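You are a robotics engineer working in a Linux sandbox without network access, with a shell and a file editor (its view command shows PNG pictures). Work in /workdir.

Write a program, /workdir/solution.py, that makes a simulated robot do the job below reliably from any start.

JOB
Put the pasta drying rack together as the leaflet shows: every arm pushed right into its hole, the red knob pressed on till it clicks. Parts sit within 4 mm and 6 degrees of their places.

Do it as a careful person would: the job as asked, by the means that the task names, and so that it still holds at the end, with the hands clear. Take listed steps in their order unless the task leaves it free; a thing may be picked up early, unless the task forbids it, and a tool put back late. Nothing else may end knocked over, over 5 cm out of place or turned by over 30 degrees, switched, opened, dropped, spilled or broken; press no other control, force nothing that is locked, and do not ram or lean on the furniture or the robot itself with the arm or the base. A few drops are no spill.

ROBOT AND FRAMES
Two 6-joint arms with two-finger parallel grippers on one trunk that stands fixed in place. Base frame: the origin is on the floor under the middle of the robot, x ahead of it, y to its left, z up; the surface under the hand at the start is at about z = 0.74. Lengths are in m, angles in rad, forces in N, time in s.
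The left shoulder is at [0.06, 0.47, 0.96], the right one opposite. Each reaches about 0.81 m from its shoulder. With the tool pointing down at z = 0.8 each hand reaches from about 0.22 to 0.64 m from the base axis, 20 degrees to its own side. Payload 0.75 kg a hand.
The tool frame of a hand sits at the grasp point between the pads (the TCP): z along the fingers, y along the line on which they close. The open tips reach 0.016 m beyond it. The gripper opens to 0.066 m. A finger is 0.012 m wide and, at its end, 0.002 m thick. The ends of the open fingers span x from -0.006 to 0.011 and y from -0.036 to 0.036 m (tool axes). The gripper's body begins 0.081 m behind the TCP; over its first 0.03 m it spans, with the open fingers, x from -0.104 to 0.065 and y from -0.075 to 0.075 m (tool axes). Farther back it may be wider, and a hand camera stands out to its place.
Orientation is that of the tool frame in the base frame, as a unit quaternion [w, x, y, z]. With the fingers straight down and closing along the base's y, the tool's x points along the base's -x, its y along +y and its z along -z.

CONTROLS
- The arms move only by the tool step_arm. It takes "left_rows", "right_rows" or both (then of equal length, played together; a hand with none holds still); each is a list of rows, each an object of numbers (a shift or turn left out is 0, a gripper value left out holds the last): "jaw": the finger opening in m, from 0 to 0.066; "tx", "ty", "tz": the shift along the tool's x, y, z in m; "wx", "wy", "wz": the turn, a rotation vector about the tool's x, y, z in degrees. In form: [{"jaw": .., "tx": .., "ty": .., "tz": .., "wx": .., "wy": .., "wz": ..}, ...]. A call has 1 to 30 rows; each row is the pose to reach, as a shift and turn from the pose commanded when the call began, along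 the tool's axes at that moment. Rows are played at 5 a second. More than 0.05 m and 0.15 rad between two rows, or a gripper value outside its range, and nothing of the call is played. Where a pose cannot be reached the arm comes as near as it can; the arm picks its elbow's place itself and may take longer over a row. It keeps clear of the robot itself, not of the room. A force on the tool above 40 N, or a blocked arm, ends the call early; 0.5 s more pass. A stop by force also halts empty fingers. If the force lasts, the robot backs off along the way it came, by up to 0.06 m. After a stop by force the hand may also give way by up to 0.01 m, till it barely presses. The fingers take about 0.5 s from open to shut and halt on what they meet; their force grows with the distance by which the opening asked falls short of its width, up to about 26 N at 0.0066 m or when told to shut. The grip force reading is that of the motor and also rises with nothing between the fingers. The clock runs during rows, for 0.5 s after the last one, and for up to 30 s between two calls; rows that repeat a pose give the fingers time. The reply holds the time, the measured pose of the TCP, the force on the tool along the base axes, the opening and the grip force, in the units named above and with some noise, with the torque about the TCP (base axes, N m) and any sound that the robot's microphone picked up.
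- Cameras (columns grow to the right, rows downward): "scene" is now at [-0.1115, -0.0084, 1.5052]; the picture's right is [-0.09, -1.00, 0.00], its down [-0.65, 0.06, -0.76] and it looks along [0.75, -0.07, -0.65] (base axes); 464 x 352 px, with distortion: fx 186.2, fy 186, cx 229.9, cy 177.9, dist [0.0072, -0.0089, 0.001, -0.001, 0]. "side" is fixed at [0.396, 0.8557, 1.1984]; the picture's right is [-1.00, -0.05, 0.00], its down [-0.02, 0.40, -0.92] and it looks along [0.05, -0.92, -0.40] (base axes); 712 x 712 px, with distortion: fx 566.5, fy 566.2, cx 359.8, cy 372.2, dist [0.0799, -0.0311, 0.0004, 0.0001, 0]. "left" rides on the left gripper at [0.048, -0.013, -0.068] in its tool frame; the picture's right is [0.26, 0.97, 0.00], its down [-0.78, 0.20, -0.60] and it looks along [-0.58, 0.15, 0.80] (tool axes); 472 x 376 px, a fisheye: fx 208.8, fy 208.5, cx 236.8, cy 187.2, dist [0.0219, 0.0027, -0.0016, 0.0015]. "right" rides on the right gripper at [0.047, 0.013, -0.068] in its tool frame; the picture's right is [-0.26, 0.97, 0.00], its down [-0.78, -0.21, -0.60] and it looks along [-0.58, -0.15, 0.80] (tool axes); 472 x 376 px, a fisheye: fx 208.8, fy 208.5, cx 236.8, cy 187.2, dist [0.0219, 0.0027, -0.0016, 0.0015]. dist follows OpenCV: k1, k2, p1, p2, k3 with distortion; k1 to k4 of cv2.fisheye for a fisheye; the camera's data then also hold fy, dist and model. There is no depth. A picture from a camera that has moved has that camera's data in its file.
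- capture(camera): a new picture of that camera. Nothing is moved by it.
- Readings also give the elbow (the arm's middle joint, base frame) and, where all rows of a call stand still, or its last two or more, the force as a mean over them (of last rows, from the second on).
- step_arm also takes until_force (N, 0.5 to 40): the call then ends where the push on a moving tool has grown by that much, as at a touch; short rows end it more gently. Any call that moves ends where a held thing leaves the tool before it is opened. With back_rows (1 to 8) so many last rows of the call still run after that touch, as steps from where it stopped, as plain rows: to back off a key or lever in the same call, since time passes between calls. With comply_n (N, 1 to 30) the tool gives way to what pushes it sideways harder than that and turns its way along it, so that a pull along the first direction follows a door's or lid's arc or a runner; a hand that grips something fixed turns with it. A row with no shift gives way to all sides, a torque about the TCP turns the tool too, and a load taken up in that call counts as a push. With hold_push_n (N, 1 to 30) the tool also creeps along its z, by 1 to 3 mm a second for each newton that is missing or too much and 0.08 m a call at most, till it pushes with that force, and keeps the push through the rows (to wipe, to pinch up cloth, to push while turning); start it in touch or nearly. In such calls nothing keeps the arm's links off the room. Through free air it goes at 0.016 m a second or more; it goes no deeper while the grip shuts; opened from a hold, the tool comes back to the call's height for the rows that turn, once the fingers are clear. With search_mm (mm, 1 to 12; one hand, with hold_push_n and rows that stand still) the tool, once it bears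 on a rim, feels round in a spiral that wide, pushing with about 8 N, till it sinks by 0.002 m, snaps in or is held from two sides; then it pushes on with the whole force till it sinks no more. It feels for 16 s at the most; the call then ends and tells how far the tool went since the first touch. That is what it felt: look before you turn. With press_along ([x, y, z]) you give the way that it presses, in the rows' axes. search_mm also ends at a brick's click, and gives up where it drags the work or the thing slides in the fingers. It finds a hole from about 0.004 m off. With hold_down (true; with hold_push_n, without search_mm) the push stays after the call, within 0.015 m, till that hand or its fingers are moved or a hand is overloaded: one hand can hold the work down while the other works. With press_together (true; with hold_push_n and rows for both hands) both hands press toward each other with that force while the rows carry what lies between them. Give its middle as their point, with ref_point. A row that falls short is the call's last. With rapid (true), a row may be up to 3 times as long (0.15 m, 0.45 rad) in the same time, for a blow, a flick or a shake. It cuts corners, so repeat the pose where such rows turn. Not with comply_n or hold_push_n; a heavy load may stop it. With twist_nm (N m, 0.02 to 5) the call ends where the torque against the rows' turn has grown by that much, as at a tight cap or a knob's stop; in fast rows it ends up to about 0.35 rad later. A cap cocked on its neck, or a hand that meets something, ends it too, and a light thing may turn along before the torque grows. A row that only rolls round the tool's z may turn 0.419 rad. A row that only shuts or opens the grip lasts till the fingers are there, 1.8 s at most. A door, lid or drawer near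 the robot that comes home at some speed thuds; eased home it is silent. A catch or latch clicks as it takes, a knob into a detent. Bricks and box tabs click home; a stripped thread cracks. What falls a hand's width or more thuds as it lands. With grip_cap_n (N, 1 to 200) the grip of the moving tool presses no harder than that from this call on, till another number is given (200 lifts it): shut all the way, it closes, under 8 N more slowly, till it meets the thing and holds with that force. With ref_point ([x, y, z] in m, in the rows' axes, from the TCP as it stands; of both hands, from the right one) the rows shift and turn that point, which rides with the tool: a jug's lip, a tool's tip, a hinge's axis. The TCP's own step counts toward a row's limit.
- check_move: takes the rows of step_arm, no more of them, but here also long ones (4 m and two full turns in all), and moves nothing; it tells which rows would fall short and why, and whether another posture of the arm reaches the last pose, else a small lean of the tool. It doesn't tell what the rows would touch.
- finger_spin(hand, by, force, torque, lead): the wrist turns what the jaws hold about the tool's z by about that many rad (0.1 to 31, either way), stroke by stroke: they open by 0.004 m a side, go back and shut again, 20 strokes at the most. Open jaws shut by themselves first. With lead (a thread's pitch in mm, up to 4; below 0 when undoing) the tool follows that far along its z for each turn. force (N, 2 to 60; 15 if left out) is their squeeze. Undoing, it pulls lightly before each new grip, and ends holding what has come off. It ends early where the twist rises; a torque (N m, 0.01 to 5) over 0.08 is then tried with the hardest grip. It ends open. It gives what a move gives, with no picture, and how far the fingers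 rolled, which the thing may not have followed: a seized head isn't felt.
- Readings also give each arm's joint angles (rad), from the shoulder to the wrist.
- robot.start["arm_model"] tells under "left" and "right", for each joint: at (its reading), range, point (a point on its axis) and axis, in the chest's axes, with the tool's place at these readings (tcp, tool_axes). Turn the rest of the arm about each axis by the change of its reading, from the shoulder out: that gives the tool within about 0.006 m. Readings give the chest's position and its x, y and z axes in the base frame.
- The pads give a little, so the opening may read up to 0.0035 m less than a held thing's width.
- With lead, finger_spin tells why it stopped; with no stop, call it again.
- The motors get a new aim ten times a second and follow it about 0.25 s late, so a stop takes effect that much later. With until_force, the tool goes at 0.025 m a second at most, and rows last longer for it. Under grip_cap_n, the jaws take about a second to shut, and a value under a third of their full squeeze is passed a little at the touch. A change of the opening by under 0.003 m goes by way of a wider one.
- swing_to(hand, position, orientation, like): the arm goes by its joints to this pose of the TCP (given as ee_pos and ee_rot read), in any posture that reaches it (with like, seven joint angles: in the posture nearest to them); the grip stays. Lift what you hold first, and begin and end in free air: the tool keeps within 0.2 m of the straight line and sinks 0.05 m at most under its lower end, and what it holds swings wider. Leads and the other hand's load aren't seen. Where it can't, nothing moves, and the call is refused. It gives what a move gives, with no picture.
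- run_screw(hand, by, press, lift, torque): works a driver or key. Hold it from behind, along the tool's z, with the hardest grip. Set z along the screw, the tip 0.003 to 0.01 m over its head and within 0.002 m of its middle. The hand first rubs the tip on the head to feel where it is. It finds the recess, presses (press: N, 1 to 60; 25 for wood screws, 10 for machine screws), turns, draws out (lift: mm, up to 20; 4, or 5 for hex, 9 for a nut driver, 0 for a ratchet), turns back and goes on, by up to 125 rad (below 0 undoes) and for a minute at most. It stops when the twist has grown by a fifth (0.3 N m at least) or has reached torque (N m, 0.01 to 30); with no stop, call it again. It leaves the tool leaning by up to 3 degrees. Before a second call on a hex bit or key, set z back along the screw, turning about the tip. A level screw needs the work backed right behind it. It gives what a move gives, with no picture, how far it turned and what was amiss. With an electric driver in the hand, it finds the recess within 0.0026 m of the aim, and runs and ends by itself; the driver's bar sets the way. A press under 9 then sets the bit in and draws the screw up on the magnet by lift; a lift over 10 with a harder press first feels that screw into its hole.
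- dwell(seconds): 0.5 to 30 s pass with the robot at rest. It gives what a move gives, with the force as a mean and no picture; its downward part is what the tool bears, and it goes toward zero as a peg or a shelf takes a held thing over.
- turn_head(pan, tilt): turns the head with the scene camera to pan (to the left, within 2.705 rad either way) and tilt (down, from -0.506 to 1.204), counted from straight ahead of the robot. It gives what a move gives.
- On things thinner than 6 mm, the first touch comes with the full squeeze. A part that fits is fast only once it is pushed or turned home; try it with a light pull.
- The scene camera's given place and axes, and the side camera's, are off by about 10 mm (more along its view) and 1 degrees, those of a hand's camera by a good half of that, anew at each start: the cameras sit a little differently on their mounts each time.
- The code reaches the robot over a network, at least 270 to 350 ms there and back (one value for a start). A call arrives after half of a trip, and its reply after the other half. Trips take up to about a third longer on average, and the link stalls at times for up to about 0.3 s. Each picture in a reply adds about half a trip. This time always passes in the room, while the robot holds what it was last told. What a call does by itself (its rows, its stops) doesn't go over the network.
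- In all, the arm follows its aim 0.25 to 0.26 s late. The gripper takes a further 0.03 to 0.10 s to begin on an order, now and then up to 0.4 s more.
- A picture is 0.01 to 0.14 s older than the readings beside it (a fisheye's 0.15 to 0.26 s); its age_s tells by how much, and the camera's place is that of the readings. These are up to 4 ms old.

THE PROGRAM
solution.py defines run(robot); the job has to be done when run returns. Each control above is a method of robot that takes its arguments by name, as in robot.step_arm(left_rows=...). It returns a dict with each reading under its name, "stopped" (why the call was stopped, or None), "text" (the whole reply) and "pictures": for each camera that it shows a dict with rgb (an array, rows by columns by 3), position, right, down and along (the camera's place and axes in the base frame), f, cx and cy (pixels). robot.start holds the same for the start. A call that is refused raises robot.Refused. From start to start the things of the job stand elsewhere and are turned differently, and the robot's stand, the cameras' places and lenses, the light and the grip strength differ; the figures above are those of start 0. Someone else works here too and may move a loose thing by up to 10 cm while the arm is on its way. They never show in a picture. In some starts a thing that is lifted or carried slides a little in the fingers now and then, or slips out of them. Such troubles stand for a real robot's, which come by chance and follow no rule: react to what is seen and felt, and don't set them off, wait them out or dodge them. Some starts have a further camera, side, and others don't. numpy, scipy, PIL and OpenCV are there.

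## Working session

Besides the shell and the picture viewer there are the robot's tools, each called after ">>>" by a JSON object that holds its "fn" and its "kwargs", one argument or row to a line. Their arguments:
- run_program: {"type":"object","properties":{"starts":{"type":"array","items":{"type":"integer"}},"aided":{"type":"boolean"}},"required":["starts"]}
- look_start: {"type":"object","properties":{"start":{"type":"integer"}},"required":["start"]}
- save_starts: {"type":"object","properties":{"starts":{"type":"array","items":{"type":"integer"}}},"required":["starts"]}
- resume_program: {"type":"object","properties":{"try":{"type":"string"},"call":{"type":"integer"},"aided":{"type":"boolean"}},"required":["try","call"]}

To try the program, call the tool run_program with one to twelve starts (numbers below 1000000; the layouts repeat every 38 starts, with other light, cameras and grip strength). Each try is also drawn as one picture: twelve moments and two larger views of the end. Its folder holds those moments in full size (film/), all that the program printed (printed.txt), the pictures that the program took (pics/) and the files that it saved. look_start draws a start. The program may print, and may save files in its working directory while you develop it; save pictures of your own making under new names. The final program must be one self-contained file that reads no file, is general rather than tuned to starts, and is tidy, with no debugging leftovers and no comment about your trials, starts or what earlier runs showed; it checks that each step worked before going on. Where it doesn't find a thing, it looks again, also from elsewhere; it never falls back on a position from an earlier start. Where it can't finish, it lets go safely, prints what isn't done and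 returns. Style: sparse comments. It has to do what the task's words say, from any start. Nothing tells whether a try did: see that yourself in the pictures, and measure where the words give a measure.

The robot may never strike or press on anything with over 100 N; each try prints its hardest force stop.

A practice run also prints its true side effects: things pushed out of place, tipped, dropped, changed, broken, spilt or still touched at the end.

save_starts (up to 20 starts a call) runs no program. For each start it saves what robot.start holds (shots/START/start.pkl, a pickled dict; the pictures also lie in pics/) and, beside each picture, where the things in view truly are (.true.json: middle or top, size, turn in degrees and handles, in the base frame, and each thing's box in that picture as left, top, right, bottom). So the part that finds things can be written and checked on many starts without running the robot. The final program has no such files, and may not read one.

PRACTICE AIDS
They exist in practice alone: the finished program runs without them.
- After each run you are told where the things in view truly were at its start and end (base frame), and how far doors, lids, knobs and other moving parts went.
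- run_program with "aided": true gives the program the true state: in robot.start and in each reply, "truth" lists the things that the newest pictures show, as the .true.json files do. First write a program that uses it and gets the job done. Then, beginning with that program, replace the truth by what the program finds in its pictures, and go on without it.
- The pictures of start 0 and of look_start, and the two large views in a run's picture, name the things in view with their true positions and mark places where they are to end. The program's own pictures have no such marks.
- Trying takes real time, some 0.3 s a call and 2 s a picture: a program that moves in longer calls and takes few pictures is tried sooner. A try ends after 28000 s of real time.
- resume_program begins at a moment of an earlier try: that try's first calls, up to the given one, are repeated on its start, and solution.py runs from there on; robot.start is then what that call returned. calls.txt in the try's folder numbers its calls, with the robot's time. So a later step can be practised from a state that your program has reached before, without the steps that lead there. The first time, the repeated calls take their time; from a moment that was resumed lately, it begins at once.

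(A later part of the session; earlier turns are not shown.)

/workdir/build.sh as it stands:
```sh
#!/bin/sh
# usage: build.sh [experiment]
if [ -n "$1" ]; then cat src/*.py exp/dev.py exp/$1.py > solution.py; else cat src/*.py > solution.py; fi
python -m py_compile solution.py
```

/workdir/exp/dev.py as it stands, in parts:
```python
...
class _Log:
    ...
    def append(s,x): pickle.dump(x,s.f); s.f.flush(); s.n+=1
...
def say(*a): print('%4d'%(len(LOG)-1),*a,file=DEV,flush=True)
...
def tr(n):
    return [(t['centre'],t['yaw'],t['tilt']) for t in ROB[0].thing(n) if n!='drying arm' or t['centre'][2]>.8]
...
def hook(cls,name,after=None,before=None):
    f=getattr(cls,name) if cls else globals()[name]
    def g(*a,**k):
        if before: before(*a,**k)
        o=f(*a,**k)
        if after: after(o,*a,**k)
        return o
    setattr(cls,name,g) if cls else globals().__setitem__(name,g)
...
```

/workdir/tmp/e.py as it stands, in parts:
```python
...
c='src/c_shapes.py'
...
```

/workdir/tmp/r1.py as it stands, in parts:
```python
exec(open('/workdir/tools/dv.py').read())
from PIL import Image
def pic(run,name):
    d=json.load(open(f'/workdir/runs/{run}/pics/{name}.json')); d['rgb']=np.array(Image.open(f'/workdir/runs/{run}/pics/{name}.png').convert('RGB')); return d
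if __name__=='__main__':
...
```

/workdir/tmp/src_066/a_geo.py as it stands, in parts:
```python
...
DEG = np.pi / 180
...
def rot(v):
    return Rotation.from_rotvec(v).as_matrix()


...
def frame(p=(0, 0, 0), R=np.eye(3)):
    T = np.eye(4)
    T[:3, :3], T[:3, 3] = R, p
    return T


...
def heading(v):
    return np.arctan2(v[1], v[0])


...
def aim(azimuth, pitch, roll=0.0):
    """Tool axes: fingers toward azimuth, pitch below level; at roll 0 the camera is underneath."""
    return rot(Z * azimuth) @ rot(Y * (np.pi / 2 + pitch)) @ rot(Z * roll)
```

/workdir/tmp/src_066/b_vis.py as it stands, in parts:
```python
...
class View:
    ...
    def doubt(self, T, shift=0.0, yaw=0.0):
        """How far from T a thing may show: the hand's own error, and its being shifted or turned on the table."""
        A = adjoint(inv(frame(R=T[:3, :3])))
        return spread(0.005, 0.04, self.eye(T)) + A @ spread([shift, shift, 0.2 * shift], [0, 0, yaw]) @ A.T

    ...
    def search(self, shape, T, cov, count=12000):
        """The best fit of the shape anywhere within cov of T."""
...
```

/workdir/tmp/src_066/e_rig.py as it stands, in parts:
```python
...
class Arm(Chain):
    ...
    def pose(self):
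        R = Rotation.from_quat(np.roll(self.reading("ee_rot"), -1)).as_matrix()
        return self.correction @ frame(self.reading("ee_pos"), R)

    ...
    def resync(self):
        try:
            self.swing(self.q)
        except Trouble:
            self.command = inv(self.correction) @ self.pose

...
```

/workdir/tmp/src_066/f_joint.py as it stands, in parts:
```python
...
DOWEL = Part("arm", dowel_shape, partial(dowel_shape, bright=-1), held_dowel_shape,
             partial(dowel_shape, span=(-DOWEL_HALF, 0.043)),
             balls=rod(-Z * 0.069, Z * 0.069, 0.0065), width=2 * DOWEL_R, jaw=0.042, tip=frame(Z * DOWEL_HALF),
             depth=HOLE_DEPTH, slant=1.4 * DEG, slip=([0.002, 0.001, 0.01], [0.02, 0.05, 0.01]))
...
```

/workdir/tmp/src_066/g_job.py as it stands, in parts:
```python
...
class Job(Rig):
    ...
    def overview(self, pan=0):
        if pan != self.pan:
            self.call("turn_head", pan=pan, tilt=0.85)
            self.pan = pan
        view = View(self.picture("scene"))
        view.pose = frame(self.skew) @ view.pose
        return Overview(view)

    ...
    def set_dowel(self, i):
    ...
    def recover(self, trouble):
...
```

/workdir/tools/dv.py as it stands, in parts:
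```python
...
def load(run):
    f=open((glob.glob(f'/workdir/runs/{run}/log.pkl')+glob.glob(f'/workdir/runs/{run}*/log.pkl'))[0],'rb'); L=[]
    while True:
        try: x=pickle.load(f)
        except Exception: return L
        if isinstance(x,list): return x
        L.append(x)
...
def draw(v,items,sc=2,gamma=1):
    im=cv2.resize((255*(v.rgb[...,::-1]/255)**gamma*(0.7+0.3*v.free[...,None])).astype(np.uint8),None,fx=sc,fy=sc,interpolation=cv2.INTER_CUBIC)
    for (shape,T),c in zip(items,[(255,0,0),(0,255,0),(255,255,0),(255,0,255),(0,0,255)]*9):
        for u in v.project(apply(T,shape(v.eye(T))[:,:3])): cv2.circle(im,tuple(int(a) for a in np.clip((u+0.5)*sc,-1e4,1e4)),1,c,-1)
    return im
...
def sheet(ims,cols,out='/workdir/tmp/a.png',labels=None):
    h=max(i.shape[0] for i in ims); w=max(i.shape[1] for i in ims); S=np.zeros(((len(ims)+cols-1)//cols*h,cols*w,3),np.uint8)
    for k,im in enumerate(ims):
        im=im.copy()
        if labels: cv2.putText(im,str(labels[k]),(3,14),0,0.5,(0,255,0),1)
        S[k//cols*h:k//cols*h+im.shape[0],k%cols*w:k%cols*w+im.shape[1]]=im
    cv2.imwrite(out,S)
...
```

```bash
cd /workdir && ./build.sh && cat src/e_rig.py; ls runs/066_start1007/pics | grep png | sort -n | awk -F_ '$1>=630 && $1<=680' | tr '\n' ' '
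```

```text
# ---------------------------------------------------------------- driving the robot

OPEN = 0.066


class Trouble(Exception):
    """A step didn't work."""


class Unseen(Trouble):
    """A thing wasn't where it was looked for."""


class Stuck(Trouble):
    """The held part has to be put down and taken anew."""


def friction_band(chain, q):
    """How far each joint rests from its command after a move up, and after a move down."""
    elbow, wrist, T = chain.links(q)
    way = unit(wrist - chain.shoulder - np.outer(wrist[:, 2] - chain.shoulder[2], Z))
    e, w, t = (((p - chain.shoulder) * way).sum(1) for p in (elbow, wrist, T[:, :3, 3]))
    a, b = (e + w + t)[:, None] / 3, ((w + t) / 2 - e)[:, None]
    up = np.array([-2.9, -0.4, -4, -2.6, -3, -2.3]) + a * [0, 14, 0, 0, 0, 0] + b * [0, 0, 19, 0, 0, 0]
    down = np.array([2.7, 0.5, 3.3, 0.7, 4, 1]) + a * [0, 85, 0, 0, 0, 0] + b * [0, 0, 39, 0, 0, 0]
    return up / 1000, down / 1000


def straight(A, B, step=0.01):
    x = gap(A, B)
    n = int(max(norm(x[:3]) / step, norm(x[3:]) / (5 * step))) + 1
    return [A @ twist(x * (k + 1) / n) for k in range(n)]


class Arm(Chain):
    """Poses and postures have the readings' error taken out; only command and orders are in the robot's terms."""

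    def __init__(self, rig, side):
        super().__init__(side)
        self.rig, self.side = rig, side
        self.error, self.bias = np.zeros(6), np.zeros(6)
        self.command = self.pose
        self.mount = self.camera_fix = None
        self.part = self.held = self.origin = None

    def reading(self, name):
        return self.rig.state[f"{self.side}_{name}"]

    @property
    def q(self):
        return np.delete(self.reading("joint angles"), 2) + self.error

    @property
    def correction(self):
        return self.forward(self.q) @ inv(self.forward(self.q - self.error))

    @property
    def pose(self):
        R = Rotation.from_quat(np.roll(self.reading("ee_rot"), -1)).as_matrix()
        return self.correction @ frame(self.reading("ee_pos"), R)

    @property
    def width(self):
        return self.reading("width")

    @property
    def load(self):
        return placed(self.held, self.part.balls) if self.part else NOTHING

    def balls(self):
        return self.body(self.q, self.width, self.load)[0]

    def play(self, poses, jaw=None, **options):
        rows = []
        for T in poses:
            rows += straight(rows[-1] if rows else self.command, T, 0.028)
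        for k in range(0, len(rows), 30):
            shifts = [gap(self.command, T) * np.repeat([1, 1 / DEG], 3) for T in rows[k:k + 30]]
            shifts = [dict(zip(("tx", "ty", "tz", "wx", "wy", "wz"), x.tolist())) for x in shifts]
            shifts = shifts if jaw is None else [dict(x, jaw=jaw) for x in shifts]
            reply = self.rig.call("step_arm", **{self.side + "_rows": shifts}, **options)
            self.command = rows[k:k + 30][-1]
            if reply["stopped"]:
                self.resync()
                raise Trouble(f"the {self.side} arm was stopped: {reply['stopped']}")

    def lead(self, path, before):
        """The commands that bring the joints to the postures of path in spite of friction and sag."""
        way = np.clip(np.diff(path, axis=0, prepend=before[None]) / 0.001, -1, 1)
        up, down = friction_band(self, path)
        return path - (up + down) / 2 - way * (up - down) / 2 - self.bias - self.error

    def exact_q(self):
        path = self.trace([self.pose], self.q)
        return self.q if path is None else path[0]

    def learn(self, q):
        miss = self.exact_q() - q
        if np.abs(miss).max() < 0.1:
            self.bias = np.clip(self.bias + 0.6 * np.clip(miss, -0.02, 0.02), -0.04, 0.04)

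    def swing(self, q):
        order = self.lead(q[None], self.q)[0]
        T = self.forward(order)
        reply = self.rig.call("swing_to", hand=self.side, position=T[:3, 3].tolist(),
                              orientation=np.roll(Rotation.from_matrix(T[:3, :3]).as_quat(), 1).tolist(),
                              like=np.insert(order, 2, 0).tolist())
        self.command = T
        return reply

    def resync(self):
        try:
            self.swing(self.q)
        except Trouble:
            self.command = inv(self.correction) @ self.pose

    def slide(self, *poses, step=0.01, free=True, **options):
        """Straight from where the hand is through the poses; free: nothing is touched at the end."""
        line_up = [self.pose]
        for T in poses:
            line_up += straight(line_up[-1], T, step)
        path = self.trace(line_up[1:], self.q)
        if path is None:
            raise Trouble(f"the {self.side} arm can't reach")
        self.play(self.forward(self.lead(path, self.exact_q())), **options)
        if free:
            self.learn(path[-1])

    def settle(self, T, tolerance=0.001, tries=4):
        for _ in range(tries):
            x = gap(self.pose, T)
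            if norm(x[:3]) < tolerance and norm(x[3:]) < 15 * tolerance:
                break
            self.slide(T)

    def touch(self, T):
        """Goes toward T as far as the fingertips can."""
        with suppress(Trouble):
            self.slide(T, step=0.004, free=False, until_force=12)

    def glide(self, q, **options):
        self.play(self.forward(self.lead(steps(self.q, q), self.q)), **options)

    def rise(self, height=1.1):
        """Lifts the hand by the shoulder, which takes it straight up at first."""
        path = self.q - np.outer(np.arange(0, 1, 0.02), np.eye(6)[1])
        self.glide(path[np.argmax(self.forward(path)[:, 2, 3] > height)])

    def nudge(self, *shifts, **options):
        """Small moves on from the present command, with the slack of joints that turn back taken up first."""
        q = self.exact_q()
        path, order = self.trace([frame(shift) @ self.pose for shift in shifts], q), self.trace([self.command], q)
        if path is None or order is None:
            raise Trouble(f"the {self.side} arm can't reach")
        orders, order = [], order[0]
        for before, goal in zip([q, *path], path):
            way = np.sign(goal - before) * (np.abs(goal - before) > 0.0015)
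            order = order + goal - before
            order = order + way * (way * (self.lead(goal[None], before)[0] - order) - 0.004).clip(0)
            orders.append(order)
        self.play(self.forward(np.array(orders)), **options)

    def stages(self, a, b):
        """Splits a joint move so that the tool runs nearly straight in each part."""
        tips = self.forward(np.linspace(a, b, 9))[:, :3, 3]
        if norm(tips - np.linspace(tips[0], tips[-1], 9), axis=1).max() < 0.035 and np.abs(b - a).max() < 2:
            return [b]
        return self.stages(a, (a + b) / 2) + self.stages((a + b) / 2, b)

    def elbow_room(self, q, width=OPEN):
        return spacing(self.body(q, width, self.load), self.rig.other(self).balls()).min()

    def sweep(self, q):
        """One joint move. With the post on an outstretched arm it goes slowly, or its inertia would read as a blow."""
        reply = None
        if self.part is not POST or min(self.q[2], q[2]) > 1.25:
            with suppress(Trouble):
                reply = self.swing(q)
        if reply is None:
            self.glide(q)
        if reply and reply["stopped"] or np.abs(self.q - q).max() > 0.25:
            self.resync()
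            raise Trouble(f"the {self.side} arm was stopped on its way")

    def travel(self, goal, jaw=None):
        width = max(self.width, jaw or 0)
        route = find_path(self, self.q, goal, lambda q: self.rig.room(self, q, width, self.load))
        if route is None or self.elbow_room(goal, width) < -0.003:
            raise Trouble(f"no clear way for the {self.side} arm")
        for a, b in zip(route, route[1:]):
            for q in self.stages(a, b):
                self.sweep(q)
        self.learn(goal)
        if jaw is not None and abs(jaw - self.width) > 0.002:
            self.grip(jaw)

    def grip(self, jaw, force=200):
        self.play([self.command] * 2, min(jaw, OPEN), grip_cap_n=force)

    def clasp(self, width, gently):
        """Shuts with full force; gently at first, where a jolt could topple something."""
        self.grip(width + 0.007)
        if gently:
            self.grip(0, 4)
        before = self.reading("grasp_force")
        self.grip(0)
        if gently and self.reading("grasp_force") < before + 3:
            self.grip(width + 0.004)
            self.grip(0)

    def look(self):
        view = View(self.rig.picture(self.side))
        view.pose = self.correction @ view.pose @ self.camera_fix
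        view.tool = view.pose @ inv(self.mount)
        return view.without(finger_hulls(view.tool, self.width))

    def calibrate(self):
        """Finds how the camera truly sits on the hand from the outline of the open fingers."""
        view = View(self.rig.picture(self.side))
        fit = view.search(fingers_shape(self.width), self.pose, spread(0.006, 0.008, view.eye(self.pose)), 4000)
        if fit.share < 0.65:
            return False
        self.mount = inv(fit.pose) @ view.pose
        self.camera_fix = inv(view.pose) @ self.pose @ self.mount
        return True


class Rig:
    def __init__(self, robot):
        self.robot, self.state = robot, robot.start
        self.left, self.right = Arm(self, "left"), Arm(self, "right")
        self.arms = self.left, self.right
        self.bodies, self.slabs, self.snaps = {}, [], 0

    def call(self, name, **arguments):
        try:
            reply = getattr(self.robot, name)(**arguments)
        except self.robot.Refused as refusal:
            raise Trouble(f"{name} was refused: {refusal}")
        self.snaps += any(word in str(reply.get("heard")) for word in ("snap", "click"))
        if "left_ee_pos" in reply:
            self.state = reply
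        return reply

    def picture(self, camera):
        return self.call("capture", camera=camera)["pictures"][camera]

    def other(self, arm):
        return self.left if arm is self.right else self.right

    def room(self, arm, q, width, load=NOTHING, ignore=()):
        """How clear the arm is of the table, the things and the other arm in each posture."""
        bodies = arm.body(q, width, load)
        things = [balls for name, balls in self.bodies.items() if name not in ignore]
        things += [] if "other arm" in ignore else [self.other(arm).balls()]
        x, z, r = bodies[..., 0], bodies[..., 2], bodies[..., 3]
        room = np.minimum(spacing(bodies, np.vstack(things + [NOTHING])), z - r - TABLE)
        for T, half in self.slabs:
            P = apply(inv(T), bodies[..., :3])
            outside = np.dstack([np.abs(P[..., :2]) - half, P[..., 2]])
            room = np.minimum(room, norm(outside.clip(0), axis=2) - r)
        trunk = np.maximum(x - 0.17, z - 0.92) - r
        return np.minimum(room, trunk).min(1)


634_left.png 642_scene.png 646_right.png 652_scene.png 656_right.png 658_right.png 660_right.png 670_right.png 675_right.png 678_right.png 680_right.png 
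```

```bash
cd /workdir && cat src/c_shapes.py
```

```text
# ---------------------------------------------------------------- the parts
# Frames: foot at the socket's mouth, post at the tenon's end, knob at the middle of its ball (all z up);
# a dowel (one of the rack's arms) at its middle with z along it; a board at the middle of its top.

TABLE, BOARD_HEIGHT = 0.74, 0.012
FOOT_HALF, FOOT_HEIGHT, SOCKET_HALF = 0.08, 0.026, 0.0126
BOARD_TOP, FOOT_TOP = TABLE + BOARD_HEIGHT, TABLE + FOOT_HEIGHT
POST_R, POST_LENGTH, TENON_HALF, TENON_LENGTH = 0.02, 0.245, 0.011, 0.02
HOLE_DEPTH = 0.029
DOWEL_R, DOWEL_HALF = 0.006, 0.075
PEG_R, PEG_LENGTH, PEG_END = 0.0049, 0.0118, -0.027
KNOB_PROFILE = np.c_[[0, 12.9, 13.6, 17.5, 17.4, 15.3, 4.2, 0], [-15.2, -15.2, -12, -4.1, 4.7, 8.7, 16, 16]] / 1000
KNOB_RESTS = [aim(way * DEG, (tilt - 90) * DEG) for tilt in (70, 105, 145) for way in range(0, 360, 20)]
KNOB_RESTS += [aim(0, np.pi / 2)]
RESTS = [frame([-0.126 + 0.048 * k, 0, 0.018], aim(np.pi / 2, 0)) for k in range(4)]
PAD = np.array([0.0037, 0, 0.002])
QUARTERS = [turn(Z * k * np.pi / 2) for k in range(4)]
SPIRAL = {i: frame(Z * 0.01662 * i, rot(Z * 135 * DEG * i)) for i in range(-3, 8)}
HOLES = [SPIRAL[i] @ frame([POST_R, 0, 0.1049], aim(np.pi, 0)) for i in range(8)]
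DROOP = frame(X * 0.0004) @ turn(-Y * 0.03)
BORE = arc(0.006, 0.003, 0, np.pi, 16, 1)


def countersink():
    out, depth = BORE[:, 6:], np.zeros(len(BORE))
    for _ in range(8):
        P = out * (0.0084 - 0.8 * depth)[:, None] + np.outer(depth, Z)
        depth = POST_R - np.sqrt(POST_R ** 2 - P[:, 1] ** 2)
    return np.c_[P, unit(np.roll(P, -1, 0) - np.roll(P, 1, 0)), out * (out[:, :1] < 0)]


RIM = countersink()


def fingers_shape(width):
    E = []
    for side in ([1, 1, 1], [1, -1, 1]):
        tip = np.array([PAD[0], width / 2, 0.016])
        for a, b, bright in (([-4.2, 0, 0], [4.2, 0, 0], Z), ([-5.5, 0, -1.5], [-10.6, 0, -30], -X),
                             ([5.6, 0, -1.5], [12.5, 8.5, -30], X)):
            E.append(line((tip + np.array(a) / 1000) * side, (tip + np.array(b) / 1000) * side, 12, bright))
    return lambda eye: np.vstack(E)


def finger_hulls(tool, width):
    P = np.array([[-5.3, 0, 16], [5.3, 0, 16], [-5.3, 2, 16], [5.3, 2, 16], [-20, 2.5, -65], [22, 14, -37],
                  [24, 28, -40], [-24, 28, -40], [20, 10, -70], [20, 28, -70]]) / 1000 + [PAD[0], width / 2, 0]
    P = np.array([a + (b - a) * t for a in P for b in P for t in (0, 0.25, 0.5)])
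    rail = [[0.015, y, z] for y in (-0.015, 0.015) for z in (-0.073, -0.1)]
    return [apply(tool, points) for points in (P, P * [1, -1, 1], rail)]


def outline(half_x, half_y, r):
    E = []
    for k, Q in enumerate(QUARTERS):
        a, b = (half_y, half_x) if k % 2 else (half_x, half_y)
        E += [moved(Q, line([a, r - b, 0], [a, b - r, 0], 10, X)),
              moved(Q @ frame([a - r, b - r, 0]), arc(r, 0, np.pi / 4, np.pi / 4, 4, 1))]
    return np.vstack(E)


def slab(eye, E, height):
    facing = (unit(eye - E[:, :3]) * E[:, 6:]).sum(1)
    low, crease = E[facing > 0.1], E[facing > 0.3]
    low[:, 2] -= height
    crease[:, 6:] *= -1
    return np.vstack([E[facing < -0.05], low, crease])


FOOT_OUTLINE = outline(FOOT_HALF, FOOT_HALF, 0.0203)
SOCKET = np.vstack([moved(Q, line([SOCKET_HALF, -0.01, 0], [SOCKET_HALF, 0.01, 0], 6, X)) for Q in QUARTERS])


def foot_shape(eye):
    E = slab(eye, FOOT_OUTLINE, FOOT_HEIGHT - 0.002)
    return np.vstack([E, SOCKET[unit(eye - SOCKET[:, :3])[:, 2] * 0.4 < np.abs((unit(eye) * SOCKET[:, 6:]).sum(1))]])


def plain_post_shape(eye):
    near, above = heading(eye), (eye[2] - POST_LENGTH) / norm(eye[:2])
    E = [flanks(eye, POST_R, TENON_LENGTH + 0.004, POST_LENGTH - 0.003, 30), arc(POST_R, TENON_LENGTH, near, 1.2, 12)]
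    if above < 0.6:
        E.append(arc(POST_R, POST_LENGTH - 0.0005, near, 1.2, 12))
        E[-1][:, 8] = above > 0.06
    if above > 0.06:
        E.append(arc(POST_R - 0.0005, POST_LENGTH, near + np.pi, 1.2, 12))
    if above > 0.3:
        E.append(arc(0.005, POST_LENGTH, 0, np.pi, 8, 1))
    return np.vstack(E)


def post_shape(eye, first_open=0, tenon=True):
    E = [plain_post_shape(eye)]
    for H in HOLES[first_open:]:
        e = unit(apply(inv(H), eye))
        if e[2] < -0.35:
            bore = -e[2] - BORE[:, 6:] @ e > 0.15
            rim = (~bore | (np.abs(BORE[:, 6]) > 0.7)) & (RIM[:, 1] / POST_R * e[1] - e[2] > 0.15)
            E.append(moved(H, np.vstack([BORE[bore], RIM[rim]])))
    for Q in QUARTERS if tenon else ():
        e, h = Q[:3, :3].T @ eye, TENON_HALF
        seen = TENON_LENGTH - 0.002 - max(e[2] - TENON_LENGTH, 0) * 0.009 / (norm(e[:2]) - POST_R)
        if e[0] > 0.03 and seen > 0:
            E.append(moved(Q, line([h, -0.009, 0], [h, 0.009, 0], 6)))
        if (e[0] > h) != (e[1] > h) and seen > 0:
            E.append(moved(Q, line([h, h, 0.002], [h, h, 0.002 + seen], 5)))
    return np.vstack(E)


def dowel_shape(eye, bright=0, span=(-DOWEL_HALF, DOWEL_HALF)):
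    E = [flanks(eye, DOWEL_R, span[0] + 0.003, span[1] - 0.003, min(int(norm(eye[:2]) / 0.002) + 1, 18), bright)]
    for end in np.sign([z for z in span if abs(z) == DOWEL_HALF]):
        facing = eye[2] * end > DOWEL_HALF
        half, n = (np.pi, 20) if eye[2] * end > DOWEL_HALF + 0.3 * norm(eye[:2]) and not bright else (0.9, 9)
        rim = arc(DOWEL_R - 0.0006, end * (DOWEL_HALF - 0.0003), heading(eye) + np.pi * facing, half, n)
        rim[:, 8] = end * bright
        E.append(rim)
    return np.vstack(E)


def held_dowel_shape(eye):
    return np.vstack([dowel_shape(eye, span=span) for span in ((0.032, DOWEL_HALF), (-DOWEL_HALF, -0.025))])


def rack_shape(eye, count):
    """The post in its foot, with the roots of the arms that are in."""
    E = [post_shape(eye, count, False)]
    for H in (H @ DROOP for H in HOLES[:count]):
        root = moved(H, flanks(apply(inv(H), eye), DOWEL_R, -0.04, -0.004, 6))
        ray = unit(eye[:2] - root[:, :2])
        ahead = -(root[:, :2] * ray).sum(1)
        E.append(root[(ahead < 0) | (norm(root[:, :2] + ray * ahead[:, None], axis=1) > POST_R + 0.001)])
    return np.vstack(E)


def lathe(eye, profile):
    """Outline of a turned body whose profile is given as rows of radius and height."""
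    (r, z), (dr, dz) = profile[:-1].T, np.diff(profile, axis=0).T
    edge = np.arccos(np.clip((dz * r + dr * (eye[2] - z)) / (dz * norm(eye[:2]) + 1e-12), -1, 1))
    E = []
    for (k, t), s in itertools.product(enumerate(edge), (1, -1)):
        if 0 < t < np.pi:
            E.append(moved(turn(Z * (heading(eye) + s * t)), line(*np.insert(profile[k:k + 2], 1, 0, 1), 4)))
        if k and abs(t - edge[k - 1]) > 0.25:
            E.append(arc(*profile[k], heading(eye) + s * (t + edge[k - 1]) / 2, abs(t - edge[k - 1]) / 2, 4))
    return np.vstack(E)


def knob_shape(eye, peg=True):
    E = [lathe(eye, KNOB_PROFILE)]
    seen = PEG_LENGTH - max(eye[2] - PEG_END - PEG_LENGTH, 0) * 0.008 / max(norm(eye[:2]) - 0.013, 1e-3)
    if peg and seen > 0.003:
        side = heading(eye) + (np.pi if eye[2] < PEG_END else 0)
        E += [flanks(eye, PEG_R, PEG_END + 0.001, PEG_END + seen - 0.001, 5), arc(PEG_R - 0.0003, PEG_END, side, 1, 5)]
    return np.vstack(E)
```

```bash
cd /workdir && sed -n 1,40p src/f_joint.py; cat > tmp/r3.py <<'EOF'
exec(open('/workdir/tools/dv.py').read().replace("[a-y]_","[a-y]_"))
from PIL import Image
def pic(run,name):
    d=json.load(open(f'/workdir/runs/{run}/pics/{name}.json')); d['rgb']=np.array(Image.open(f'/workdir/runs/{run}/pics/{name}.png').convert('RGB')); return d
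run='066_start1007'
ims=[]
for n in ('646_right','750_right'):
    v=View(pic(run,n))
    T=frame([0.440,-0.248,0.77],aim(np.pi/2,0))
    cov=v.doubt(T,0.012,0.05)
    fit=v.search(DOWEL.loose_shape,T,cov)
    print(n,v.pose[:3,3],fit.share,fit.surprise,fit.pose[:3,3],fit.pose[:3,2])
    ims.append(draw(v,[(DOWEL.loose_shape,T),(DOWEL.loose_shape,fit.pose)],1.5))
sheet(ims,2)
EOF
python3 tmp/r3.py
```

```text
# ---------------------------------------------------------------- fitting one part into another

@dataclass(eq=False)
class Part:
    name: str
    shape: object
    loose_shape: object  # where it lies ready
    lead_shape: object  # what shows of it from the side while it is held
    sunk_shape: object  # and once it is in its hole
    balls: np.ndarray
    width: float
    jaw: float
    tip: np.ndarray  # the end that goes in first, with z pointing the way in
    depth: float
    slant: float  # how far askew it may enter
    slip: tuple  # how far it may shift and turn in the fingers, its axis being z and the jaws' line y


DOWN = turn(X * np.pi)
POST = Part("post", post_shape, post_shape, post_shape, partial(post_shape, tenon=False),
            balls=rod(Z * 0.02, Z * 0.228, 0.021), width=2 * POST_R, jaw=OPEN, tip=DOWN,
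            depth=TENON_LENGTH, slant=1.8 * DEG, slip=([0.008, 0.001, 0.016], [0.02, 0.12, 0.04]))
DOWEL = Part("arm", dowel_shape, partial(dowel_shape, bright=-1), held_dowel_shape,
             partial(dowel_shape, span=(-DOWEL_HALF, 0.043)),
             balls=rod(-Z * 0.069, Z * 0.069, 0.0065), width=2 * DOWEL_R, jaw=0.042, tip=frame(Z * DOWEL_HALF),
             depth=HOLE_DEPTH, slant=1.4 * DEG, slip=([0.002, 0.001, 0.01], [0.02, 0.05, 0.01]))
STRAY = replace(DOWEL, name="stray arm", loose_shape=dowel_shape, jaw=0.032)
KNOB = Part("knob", knob_shape, knob_shape, knob_shape, partial(knob_shape, peg=False),
            balls=np.array([[0, 0, 0, 0.0185], [0, 0, -0.022, 0.007]]), width=0.035, jaw=OPEN,
            tip=frame(Z * PEG_END) @ DOWN, depth=PEG_LENGTH, slant=2.5 * DEG,
            slip=([0.005, 0.001, 0.005], [0.15, 0.15, 0.01]))
DITHER = np.array([[0, 0], [0, 0], [1, 0], [-1, 0], [0, 1], [0, -1]]) * 0.0015


def locate(view, shape, T, cov, what, wide=False, others=()):
    """Fits the shape within cov of T; where that leaves doubt, also near the other poses, each with its cov."""
    fit = view.search(shape, T, cov) if wide else view.follow(shape, T, cov)
    for other in others:
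        if fit.share < 0.72:
            other = view.search(shape, *other)
646_right [ 0.4273 -0.2005  0.985 ] 0.9469996976429632 1.7739037051789361 [ 0.4394 -0.2544  0.7807] [ 0.0156  0.9991 -0.0383]
750_right [ 0.4288 -0.2021  0.9844] 0.9412505936481131 1.9342430708152716 [ 0.4395 -0.2543  0.7811] [ 0.0157  0.9991 -0.0394]
```

View /workdir/tmp/a.png

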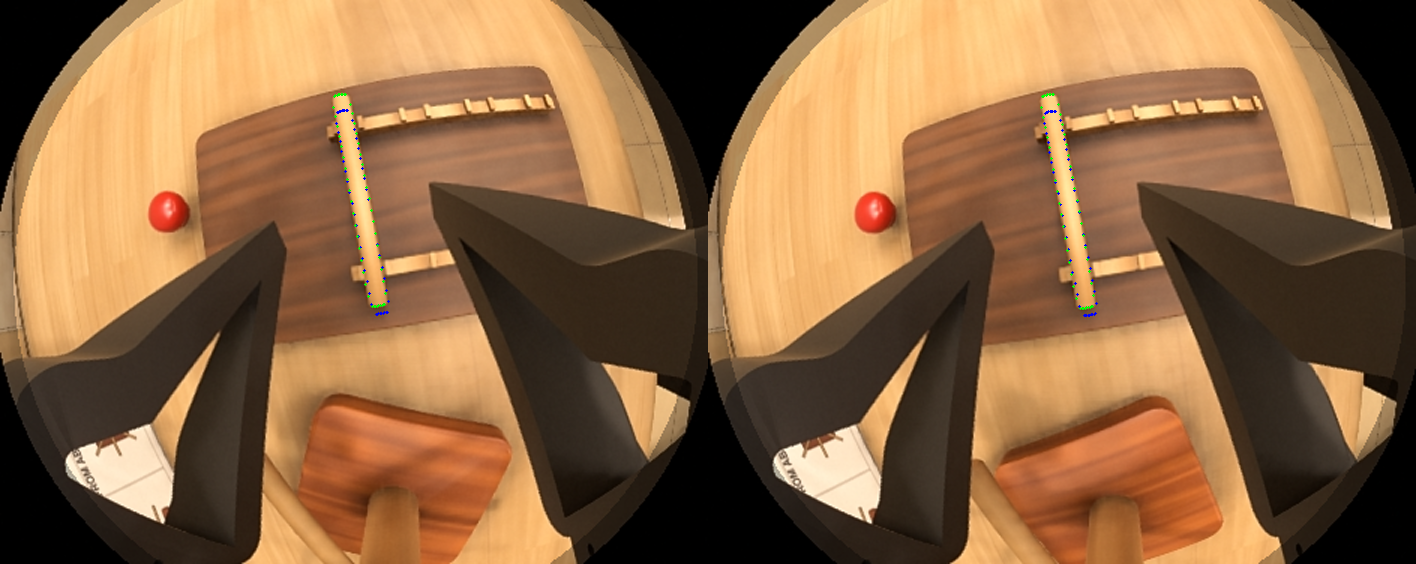

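```bash
cd /workdir && cat exp/knob.py; echo ------; cat exp/jam.py | head -30; echo -----; cat src/d_arm.py | sed -n 60,156p; sed -n 40,75p src/f_joint.py
```

```text
# post only, then lay the knob down in a random stance, then set it; the click is ignored on some starts
import zlib
def main(r):
    j=Job(r); rng=np.random.default_rng(zlib.crc32(r.start['pictures']['scene']['rgb'].tobytes()))
    for s in list(j.agenda().values())[:4]: j.attempt(s)
    j.survey()
    if tr('top knob')[0][2]<10:
        tilt=rng.choice([70,103,103,140]); way=rng.uniform(0,360); say('LAY',tilt,way)
        def berths(arm):
            place=np.r_[arm.origin[:2,3],TABLE+.018]
            room=j.scene.open_table(); cost=norm((FIELD-place)[...,:2],axis=2)+6*(0.05-room).clip(0)+3*(norm((FIELD-arm.shoulder)[...,:2],axis=2)-rng.uniform(.5,.62)).clip(0)
            place=FIELD.reshape(-1,3)[cost.argmin()]+Z*(TABLE+.02)
            poses=[frame(place,R)@frame(-arm.held[:3,3]) for R in FROM_ABOVE+[aim(*a) for a in lattice(range(0,360,15),(35,),(0,180))*DEG]]
            axes=np.array([(T@arm.held)[:3,2] for T in poses]); want=aim(way*DEG,(tilt-90)*DEG)[:,2]
            return poses,6*np.abs(axes[:,2]-want[2])-3*axes@want
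        def lay():
            j.survey(); arm=j.holder() or j.fetch_any(KNOB,j.crowns()); j.berths=berths; j.put_back(arm); del j.berths
        j.attempt(lay)
    if rng.random()<0.4:
        say('DEAF'); call=j.call
        def deaf(name,**k):
            o=call(name,**k); j.snaps=0; return o
        j.call=deaf
    j.attempt(j.set_knob); j.attempt(j.stand_clear); j.overview(); say('FINAL',tr('top knob'),tr('rack post'))
------
import os
START=int(os.getcwd().split('start')[-1]) if 'start' in os.getcwd() else 0
def main(r):
    j=Job(r); j.attempt(j.prepare); j.attempt(j.register); j.attempt(j.set_post)
    i=[0,6,3][START%3]; say('HOLE',i,os.getcwd())
    j.survey(); arm=j.fetch_dowel(i)
    def see(w):
        seen=j.see_rack(w); return j.rack,seen
    G=inv(arm.held)
    trials=[(s,d) for s in ('cap1','wig','full','cap3') for d in (2.5,-2.5)]
    trials=trials[(START%4)*2:]+trials[:(START%4)*2]
    for S,d in trials:
        w,site,seen,hole=j.bring(arm,lambda:[(0,j.rack@HOLES[i])],see,80*DEG,8*DEG,0.15)
        J=Joint(arm,w,lambda eye:rack_shape(eye,0),site,seen,hole)
        depth=J.enter(); say('TRIAL',S,d,tr('rack foot'),arm.width)
        ax=J.target[:3,2]; start=J.offset()[2,3]
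        arm.nudge(Z*d/1000+ax*0.002)
        if S.startswith('cap'):
            arm.play([arm.command]*3,0,grip_cap_n=float(S[3:])); say('  capped',arm.width,arm.reading('grasp_force'))
        J.progress()
        for k in range(4):
            if S=='wig': arm.nudge(*[ax*0.002*(n+1)+Z*0.003*s for n,s in enumerate((1,-1,1,0))])
            else: J.push(0.008)
            dd,give=J.progress(); say('  R',S,d,k,'read',mm(J.offset()[:3,3]),'give %.1f'%(give*1e3),true_depths(),[t[2] for t in tr('rack post')],tr('rack foot'),arm.reading('wrist_force'),arm.width)
            if give>0.004+0.07*hole[2,3]: break
        if give>0.002: J.push(-give)
        arm.play([arm.command]*2,0.02,grip_cap_n=200)
        view,sitefit,_=J.side_view(); say('  RESULT',S,d,true_depths(),tr('rack foot'))
        if not true_depths(): return
        depth=list(true_depths().values())[0]/1000
-----
    def inverse(self, T):
        """Both wrist solutions for each pose, and their margin to the limits (below 0: out of reach)."""
        T = np.reshape(T, (-1, 4, 4))
        R = T[:, :3, :3] * np.outer(self.flip, self.flip)
        w = T[:, :3, 3] * self.flip - R[..., 2] * HAND - SHOULDER
        reach = norm(w, axis=1)
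        d = np.clip(reach, 0.05, UPPER + FORE - 1e-6)
        yaw, lean = np.arctan2(w[:, 1], w[:, 0]), np.arctan2(norm(w[:, :2], axis=1), w[:, 2])
        upper = lean - np.arccos((UPPER ** 2 + d * d - FORE ** 2) / (2 * UPPER * d))
        fore = lean + np.arccos((FORE ** 2 + d * d - UPPER ** 2) / (2 * FORE * d))
        W = (spin(Z, yaw) @ spin(Y, fore)).transpose(0, 2, 1) @ R
        q = np.stack([np.c_[yaw, upper - BEND, fore - upper + BEND, np.arctan2(s * W[:, 1, 2], s * W[:, 0, 2]),
                            s * np.arccos(np.clip(W[:, 2, 2], -1, 1)), np.arctan2(s * W[:, 2, 1], -s * W[:, 2, 0])]
                      for s in (1, -1)], 1)
        margin = np.minimum(np.minimum(q - LOW, HIGH - q).min(2), 6 * (UPPER + FORE - reach)[:, None])
        return q, margin

    def trace(self, poses, q):
        """The postures that lead on from q through the poses; None if the arm can't follow."""
        path = []
        for options, margin in zip(*self.inverse(np.array(poses))):
            k = np.abs(options - q).max(1).argmin()
            if margin[k] < 0 or np.abs(options[k] - q).max() > 1.7:
                return None
            q = options[k]
            path.append(q)

    def ease(self, tracks, branch=0):
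        """Postures along each track of poses, and how easily the arm follows it (below 0: it can't)."""
        q, margin = self.inverse(np.array(tracks))
        q = q[:, branch].reshape(len(tracks), -1, 6)
        margin = np.minimum(margin[:, branch].reshape(q.shape[:2]), np.abs(q[..., 4]) - 0.15).min(1)
        return q, np.clip(1.3 - np.abs(np.diff(q, axis=1, prepend=q[:, :1])).max((1, 2)), None, margin.clip(None, 0.35))

    def body(self, q, width, load=NOTHING):
        """Balls of fingers, load, palm and arm, in that order, for each posture."""
        elbow, wrist, T = self.links(q)
        finger = FINGER + [0, width / 2, 0, 0]
        hand = np.vstack([finger, finger * [1, -1, 1, 1], load, PALM * np.r_[self.flip, 1]])
        centres = hand[:, :3] @ T[:, :3, :3].transpose(0, 2, 1) + T[:, None, :3, 3]
        arm = [wrist + (elbow - wrist) * t for t in np.linspace(0.13, 1, 7)] + [(elbow + self.shoulder) / 2]
        radii = np.r_[hand[:, 3], [0.036] * 6, 0.05, 0.05]
        centres = np.concatenate([centres, np.stack(arm, 1)], 1)
        return np.concatenate([centres, np.broadcast_to(radii[:, None], centres.shape[:2] + (1,))], 2)


def spacing(bodies, balls):
    """For each ball of each body, the room to the nearest of the other balls."""
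    if not len(balls):
        return np.ones(bodies.shape[:2])
    P, C, r = np.float32(bodies[..., :3].reshape(-1, 3)), np.float32(balls[:, :3]), np.float32(balls[:, 3])
    near = [(np.sqrt(np.maximum((p * p).sum(1)[:, None] - 2 * p @ C.T + (C * C).sum(1), 0)) - r).min(1)
            for p in np.array_split(P, len(P) // 4000 + 1)]
    return np.concatenate(near).reshape(bodies.shape[:2]) - bodies[..., 3]


def steps(a, b, size=0.06):
    n = int(np.abs((b - a) * [1, 1, 1, 0.55, 0.55, 0.45]).max() / size) + 1
    return a + np.outer(np.arange(1, n + 1) / n, b - a)


def find_path(chain, start, goal, room):
    """Via postures from start to goal that keep clear of everything; room rates postures."""
    rng = np.random.default_rng(1)
    ends = room(np.array([start, goal]))
    nodes = [start, goal]
    for q in (start, goal):
        T = chain.forward(q)
        for up, back in ((0.06, 0), (0, 0.06), (0.06, 0.06), (0.15, 0.03), (0.1, 0.12), (0.25, 0.1)):
            lifted = chain.trace([frame(Z * up * t) @ T @ frame(-Z * back * t) for t in (0.3, 0.6, 1)], q)
            nodes += [] if lifted is None else [lifted[-1]]
    mixes = start + np.outer(rng.random(60), goal - start) + rng.normal([0, -0.35, 0, 0, 0, 0], 0.3, (60, 6))
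    mixes = np.clip(mixes, LOW + 0.1, HIGH - 0.1)
    nodes = np.vstack([nodes, mixes[room(mixes) > 0.05][:16]])
    cost = norm((nodes[:, None] - nodes) * [1, 1, 1, 0.3, 0.4, 0.2], axis=2) + 0.05
    checked = set()
    while True:
        total, before = dijkstra(np.where(np.isfinite(cost), cost, 0), indices=0, return_predecessors=True)
        if not np.isfinite(total[1]):
            return None
        route = [1]
        while route[0]:
            route.insert(0, before[route[0]])
        fresh = [edge for edge in zip(route, route[1:]) if edge not in checked]
        if not fresh:
            return nodes[route]
        for a, b in fresh:
            path = steps(nodes[a], nodes[b], 0.025)
            free, tips = room(path), chain.forward(path)[:, :3, 3]
            away = norm(tips[:, None] - chain.forward(nodes[:2])[:, :3, 3], axis=2)
            needed = np.minimum((ends - 0.004 + 0.1 * away).min(1), 0.015)
            wanted = np.minimum((ends + 0.4 * away).min(1), 0.05)
            cost[a, b] += np.inf if (free < needed).any() else 12 * np.maximum(wanted - free, 0).sum()
            checked.add((a, b))


            other = view.search(shape, *other)
            fit = other if other.score > fit.score + 3 and other.share > fit.share + 0.16 else fit
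    if fit.share < 0.45 + 0.015 * fit.surprise:
        raise Unseen(f"the {what} wasn't seen where it should be")
    return fit


def in_fingers(T, shift, angle):
    """Covariance of the pose T in the hand, in its own axes, for a part that shifts and turns between the pads."""
    A = adjoint(inv(T) @ frame(PAD, between(Z, T[:3, 2])))
    return A @ spread(shift, angle) @ A.T


def swung(held, angle):
    return frame(PAD) @ turn(Y * angle) @ frame(-PAD) @ held


def felt(arm, wide=True):
    """Looks how the held part sits in the fingers, where it may have slid or swung."""
    view = arm.look()
    guess, cov = view.tool @ arm.held, in_fingers(arm.held, *arm.part.slip)
    swings = [swung(arm.held, angle) for angle in (0, 0.5, -0.4, 1, 1.5, 2)]
    others = [(view.tool @ T, in_fingers(T, *arm.part.slip) + in_fingers(T, [0.006, 0, 0.006], Y * 0.25))
              for T in swings]
    fit = locate(view, arm.part.shape, guess, cov if wide else cov / 3, "held " + arm.part.name, wide, others)
    arm.held = inv(view.tool) @ (fit.pose if arm.part is POST else respun(fit.pose, guess))
    return view, fit


def awkward(part, G):
    """Whether the hand, so placed on the part, would be in the way at the hole."""
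    if part is KNOB:
        return G[2, 2] > -0.47 or G[2, 0] > -0.3 or abs(G[2, 1]) > 0.22
    return part is STRAY or part is DOWEL and not 0.31 < G[2, 2] < 0.88
```

```bash
cd /workdir && cat > exp/r1007.py <<'EOF'
def main(r):
    S=pickle.load(open('/workdir/runs/067_start1007/states.pkl','rb'))
    name,a,st=pickle.loads(S[615])
    j=Job(r); arms=st.pop('arms'); j.skew=st['skew']; j.count=7
    for arm,d in zip(j.arms,arms):
        d.pop('command'); arm.__dict__.update(d); arm.resync()
    j.rack=frame([0.448,-0.019,0.746],rot(Z*120*DEG))
    o=j.overview(); 
    arms=sorted(tr('drying arm'),key=lambda t:t[0][2]); c=np.array(tr('rack post')[0][0]); say(arms,c)
    j.rack=frame([c[0],c[1],0.746],rot(Z*heading(np.array(arms[0][0])-c)))
    hook(Job,'plan',lambda o,s,arm,part,spot,holes:say('plan',arm.side,part.name,spot.pose[:3,3],spot.pose[:3,2],o[0],o[3]))
    for k in range(2):
        try: j.set_dowel(7); break
        except Trouble as t: j.recover(t)
EOF
./build.sh r1007
```

```text
(no output)
```

>>> {"fn": "resume_program", "kwargs": {
  "try": "066_start1007",
  "call": 693,
  "aided": true
}}

```text
start 1007: the program ran to its end; ended at 1096 s after 21 calls; force stops 0; side effects: none; picture: runs/068_start1007/film.png
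truly, at the start (base frame, m): rack foot middle [0.369, 0.049, 0.753], turned -135.0 degrees; rack post middle [0.612, 0.345, 0.862], turned -55.0 degrees; drying arm middle [0.292, 0.307, 0.77], turned -90.0 degrees; drying arm middle [0.299, -0.244, 0.77], turned -92.0 degrees; drying arm middle [0.34, 0.307, 0.77], turned -90.0 degrees; drying arm middle [0.347, -0.246, 0.77], turned -92.0 degrees; drying arm middle [0.388, 0.307, 0.77], turned -90.0 degrees; drying arm middle [0.395, -0.247, 0.77], turned -92.0 degrees; drying arm middle [0.436, 0.306, 0.77], turned -90.0 degrees; drying arm middle [0.443, -0.249, 0.77], turned -92.0 degrees; top knob middle [0.6, -0.281, 0.761], turned 13.0 degrees; drying board middle [0.419, 0.307, 0.756], turned -90.0 degrees; drying board middle [0.423, -0.249, 0.754], turned -92.0 degrees
truly, at the end (base frame, m): rack foot middle [0.457, 0.001, 0.753], turned 15.0 degrees; rack post middle [0.457, 0.001, 0.867], turned 15.0 degrees; drying arm middle [0.514, -0.034, 0.931], turned -32.0 degrees; drying arm middle [0.521, 0.019, 0.848], turned -165.0 degrees; drying arm middle [0.441, 0.066, 0.947], turned 104.0 degrees; drying arm middle [0.474, -0.063, 0.881], turned 105.0 degrees; drying arm middle [0.398, 0.033, 0.865], turned 152.0 degrees; drying arm middle [0.393, -0.016, 0.914], turned 15.0 degrees; drying arm middle [0.49, 0.06, 0.897], turned 60.0 degrees; drying arm middle [0.443, -0.249, 0.77], turned -92.0 degrees; top knob middle [0.6, -0.281, 0.761], turned 13.0 degrees; drying board middle [0.423, -0.249, 0.754], turned -92.0 degrees; drying board middle [0.419, 0.307, 0.756], turned -90.0 degrees; pasta rack leaflet middle [0.795, 0.04, 0.873], turned -84.0 degrees
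```

```bash
cd /workdir; cat runs/068_start1007/dev.txt | cut -c1-400; sed -n 1,58p src/d_arm.py
```

```text
   4 [([0.521, 0.019, 0.848], -165.0, 12), ([0.398, 0.033, 0.865], 152.0, 11), ([0.474, -0.063, 0.881], 105.0, 12), ([0.49, 0.06, 0.897], 60.0, 11), ([0.393, -0.016, 0.914], 15.0, 11), ([0.514, -0.034, 0.931], -32.0, 12), ([0.441, 0.066, 0.947], 104.0, 12)] [0.457 0.001 0.867]
   5 SURVEY t=1066 real=642 foot [ 0.456 -0.008] [([0.457, 0.001, 0.753], 15.0, 0)] {'post': 0, 'arm': 1, 'knob': 1, 'stray arm': 0} {0: 28.5, 1: 27.9, 2: 28.8, 3: 27.4, 4: 28.8, 5: 28.1, 6: 28.1}
   5 plan left arm [ 0.44  -0.248  0.77 ] [0. 1. 0.] 100 None
   5 plan right arm [ 0.44  -0.248  0.77 ] [0. 1. 0.] -1.7141304341638974 [ 0.7451  0.8143  1.2943 -0.4369  1.485  -0.6861]
   5   place [0.46 0.  ] [ 0.456 -0.008]
   5 plan right arm [ 0.44  -0.248  0.77 ] [0. 1. 0.] -1.7141304341638974 [ 0.7451  0.8143  1.2943 -0.4369  1.485  -0.6861]
   9    see arm 0.95 0 [-0.7  4.4 -0.   2.  -0.3  0.4]
   9 plan right arm [ 0.4444 -0.248   0.7707] [-0.0358 -0.9993  0.0049] -1.7155788415851774 [ 0.7347  0.8377  1.2471 -0.4279  1.5197 -0.6759]
   9 TROUBLE Trouble('no clear way for the right arm') [('set_dowel', 1909), ('insert_dowel', 1855), ('fetch_dowel', 1851), ('fetch', 1591), ('travel', 946)]
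  15 SURVEY t=1084 real=657 foot [ 0.456 -0.008] [([0.457, 0.001, 0.753], 15.0, 0)] {'post': 0, 'arm': 1, 'knob': 1, 'stray arm': 0} {0: 28.5, 1: 27.9, 2: 28.8, 3: 27.4, 4: 28.8, 5: 28.1, 6: 28.1}
  15 plan left arm [ 0.44  -0.248  0.77 ] [0. 1. 0.] 100 None
  15 plan right arm [ 0.44  -0.248  0.77 ] [0. 1. 0.] -1.7141304341638974 [ 0.7451  0.8143  1.2943 -0.4369  1.485  -0.6861]
  15   place [0.46 0.  ] [ 0.456 -0.008]
  15 plan right arm [ 0.44  -0.248  0.77 ] [0. 1. 0.] -1.7141304341638974 [ 0.7451  0.8143  1.2943 -0.4369  1.485  -0.6861]
  18    see arm 0.93 0 [-0.8  4.2 -0.1  2.1 -0.3  0.4]
  18 plan right arm [ 0.4442 -0.2479  0.7708] [-0.0362 -0.9993  0.0049] -1.715629925277191 [ 0.7349  0.8372  1.2477 -0.4276  1.5198 -0.6754]
  18 TROUBLE Trouble('no clear way for the right arm') [('set_dowel', 1909), ('insert_dowel', 1855), ('fetch_dowel', 1851), ('fetch', 1591), ('travel', 946)]
  21 END real=668 {'swing_to': 10, 'turn_head': 0, 'capture': 4, 'step_arm': 8}
# ---------------------------------------------------------------- arm geometry and path planning

SHOULDER = np.array([0.06, -0.47, 0.96])
UPPER, FORE, HAND, BEND = 0.30594, 0.3, 0.2, 0.1974
LOW = np.array([-3.054, -1.815, 0.035, -3.054, -1.833, -3.054])
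HIGH = np.array([3.054, 1.2217, 3.107, 3.054, 2.199, 3.054])

# Bodies are sets of balls: x, y, z, radius.
FINGER = np.array([[3, 2, 11, 6], [3, 4, 0, 9], [3, 7, -13, 13], [-7, 11, -28, 13], [14, 11, -28, 13],
                   [-10, 15, -42, 15], [18, 15, -42, 15], [3, 18, -62, 22]]) / 1000
PALM = np.array([[x, y, -85, 20] for x in (-11, 17) for y in (-60, -30, 0, 30, 60)]
                + [[56, 13, -80, 14], [-4, 0, -110, 32], [0, 0, -145, 37], [0, 0, -175, 35], [0, 0, -200, 35],
                   [-80, 0, -112, 30], [-45, 0, -120, 20]]) / 1000
NOTHING = np.zeros((0, 4))


def rod(a, b, r):
    n = int(norm(np.subtract(b, a)) / max(1.2 * r, 0.015)) + 2
    return np.c_[np.linspace(a, b, n), np.full(n, r)]


def placed(T, balls):
    return np.c_[apply(T, balls[:, :3]), balls[:, 3]]


def shell(balls):
    """Points on the skin of the balls."""
    return (balls[:, None, :3] + balls[:, None, 3:] * unit(lattice(*[(-1, 0, 1)] * 3))).reshape(-1, 3)


RAILS = np.vstack([rod([-0.135, y, 0.009], [0.028, y, 0.009], 0.008) for y in (-0.047, 0.047)])


def spin(axis, angles):
    return rot(np.outer(angles, axis))


class Chain:
    """Kinematics of one arm, for many postures at once; the left arm mirrors the right."""

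    def __init__(self, side):
        self.flip = np.array([1, -1.0 if side == "left" else 1, 1])
        self.shoulder = SHOULDER * self.flip

    def links(self, q):
        q = np.atleast_2d(q)
        base = spin(Z, q[:, 0])
        elbow = SHOULDER + (base @ spin(Y, q[:, 1] + BEND))[..., 2] * UPPER
        fore = base @ spin(Y, q[:, 1] + q[:, 2])
        wrist = elbow + fore[..., 2] * FORE
        R = fore @ spin(Z, q[:, 3]) @ spin(Y, q[:, 4]) @ spin(Z, q[:, 5])
        T = np.tile(np.eye(4), (len(q), 1, 1))
        T[:, :3, :3], T[:, :3, 3] = R * np.outer(self.flip, self.flip), (wrist + R[..., 2] * HAND) * self.flip
        return elbow * self.flip, wrist * self.flip, T

    def forward(self, q):
        T = self.links(q)[2]
        return T if np.ndim(q) == 2 else T[0]
```

```bash
cd /workdir && python3 - <<'EOF'
s=open('exp/r1007.py').read()
s=s.replace("    for k in range(2):","    hook(Arm,'travel',None,lambda arm,goal,jaw=None:pickle.dump((j.state,j.bodies,j.slabs,[a.error for a in j.arms],goal,jaw),open('trav.pkl','wb')))\n    for k in range(1):")
open('exp/r1007.py','w').write(s)
EOF
./build.sh r1007
```

```text
(no output)
```

>>> {"fn": "resume_program", "kwargs": {
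  "try": "066_start1007",
  "call": 693,
  "aided": true
}}

```text
start 1007: the program ran to its end; ended at 1080 s after 12 calls; force stops 0; side effects: none; picture: runs/069_start1007/film.png
truly, at the start (base frame, m): rack foot middle [0.369, 0.049, 0.753], turned -135.0 degrees; rack post middle [0.612, 0.345, 0.862], turned -55.0 degrees; drying arm middle [0.292, 0.307, 0.77], turned -90.0 degrees; drying arm middle [0.299, -0.244, 0.77], turned -92.0 degrees; drying arm middle [0.34, 0.307, 0.77], turned -90.0 degrees; drying arm middle [0.347, -0.246, 0.77], turned -92.0 degrees; drying arm middle [0.388, 0.307, 0.77], turned -90.0 degrees; drying arm middle [0.395, -0.247, 0.77], turned -92.0 degrees; drying arm middle [0.436, 0.306, 0.77], turned -90.0 degrees; drying arm middle [0.443, -0.249, 0.77], turned -92.0 degrees; top knob middle [0.6, -0.281, 0.761], turned 13.0 degrees; drying board middle [0.419, 0.307, 0.756], turned -90.0 degrees; drying board middle [0.423, -0.249, 0.754], turned -92.0 degrees
truly, at the end (base frame, m): rack foot middle [0.457, 0.001, 0.753], turned 15.0 degrees; rack post middle [0.457, 0.001, 0.867], turned 15.0 degrees; drying arm middle [0.514, -0.034, 0.931], turned -32.0 degrees; drying arm middle [0.521, 0.019, 0.848], turned -165.0 degrees; drying arm middle [0.441, 0.066, 0.947], turned 104.0 degrees; drying arm middle [0.474, -0.063, 0.881], turned 105.0 degrees; drying arm middle [0.398, 0.033, 0.865], turned 152.0 degrees; drying arm middle [0.393, -0.016, 0.914], turned 15.0 degrees; drying arm middle [0.49, 0.06, 0.897], turned 60.0 degrees; drying arm middle [0.443, -0.249, 0.77], turned -92.0 degrees; top knob middle [0.6, -0.281, 0.761], turned 13.0 degrees; drying board middle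 [0.423, -0.249, 0.754], turned -92.0 degrees; drying board middle [0.419, 0.307, 0.756], turned -90.0 degrees; pasta rack leaflet middle [0.795, 0.04, 0.873], turned -84.0 degrees
```

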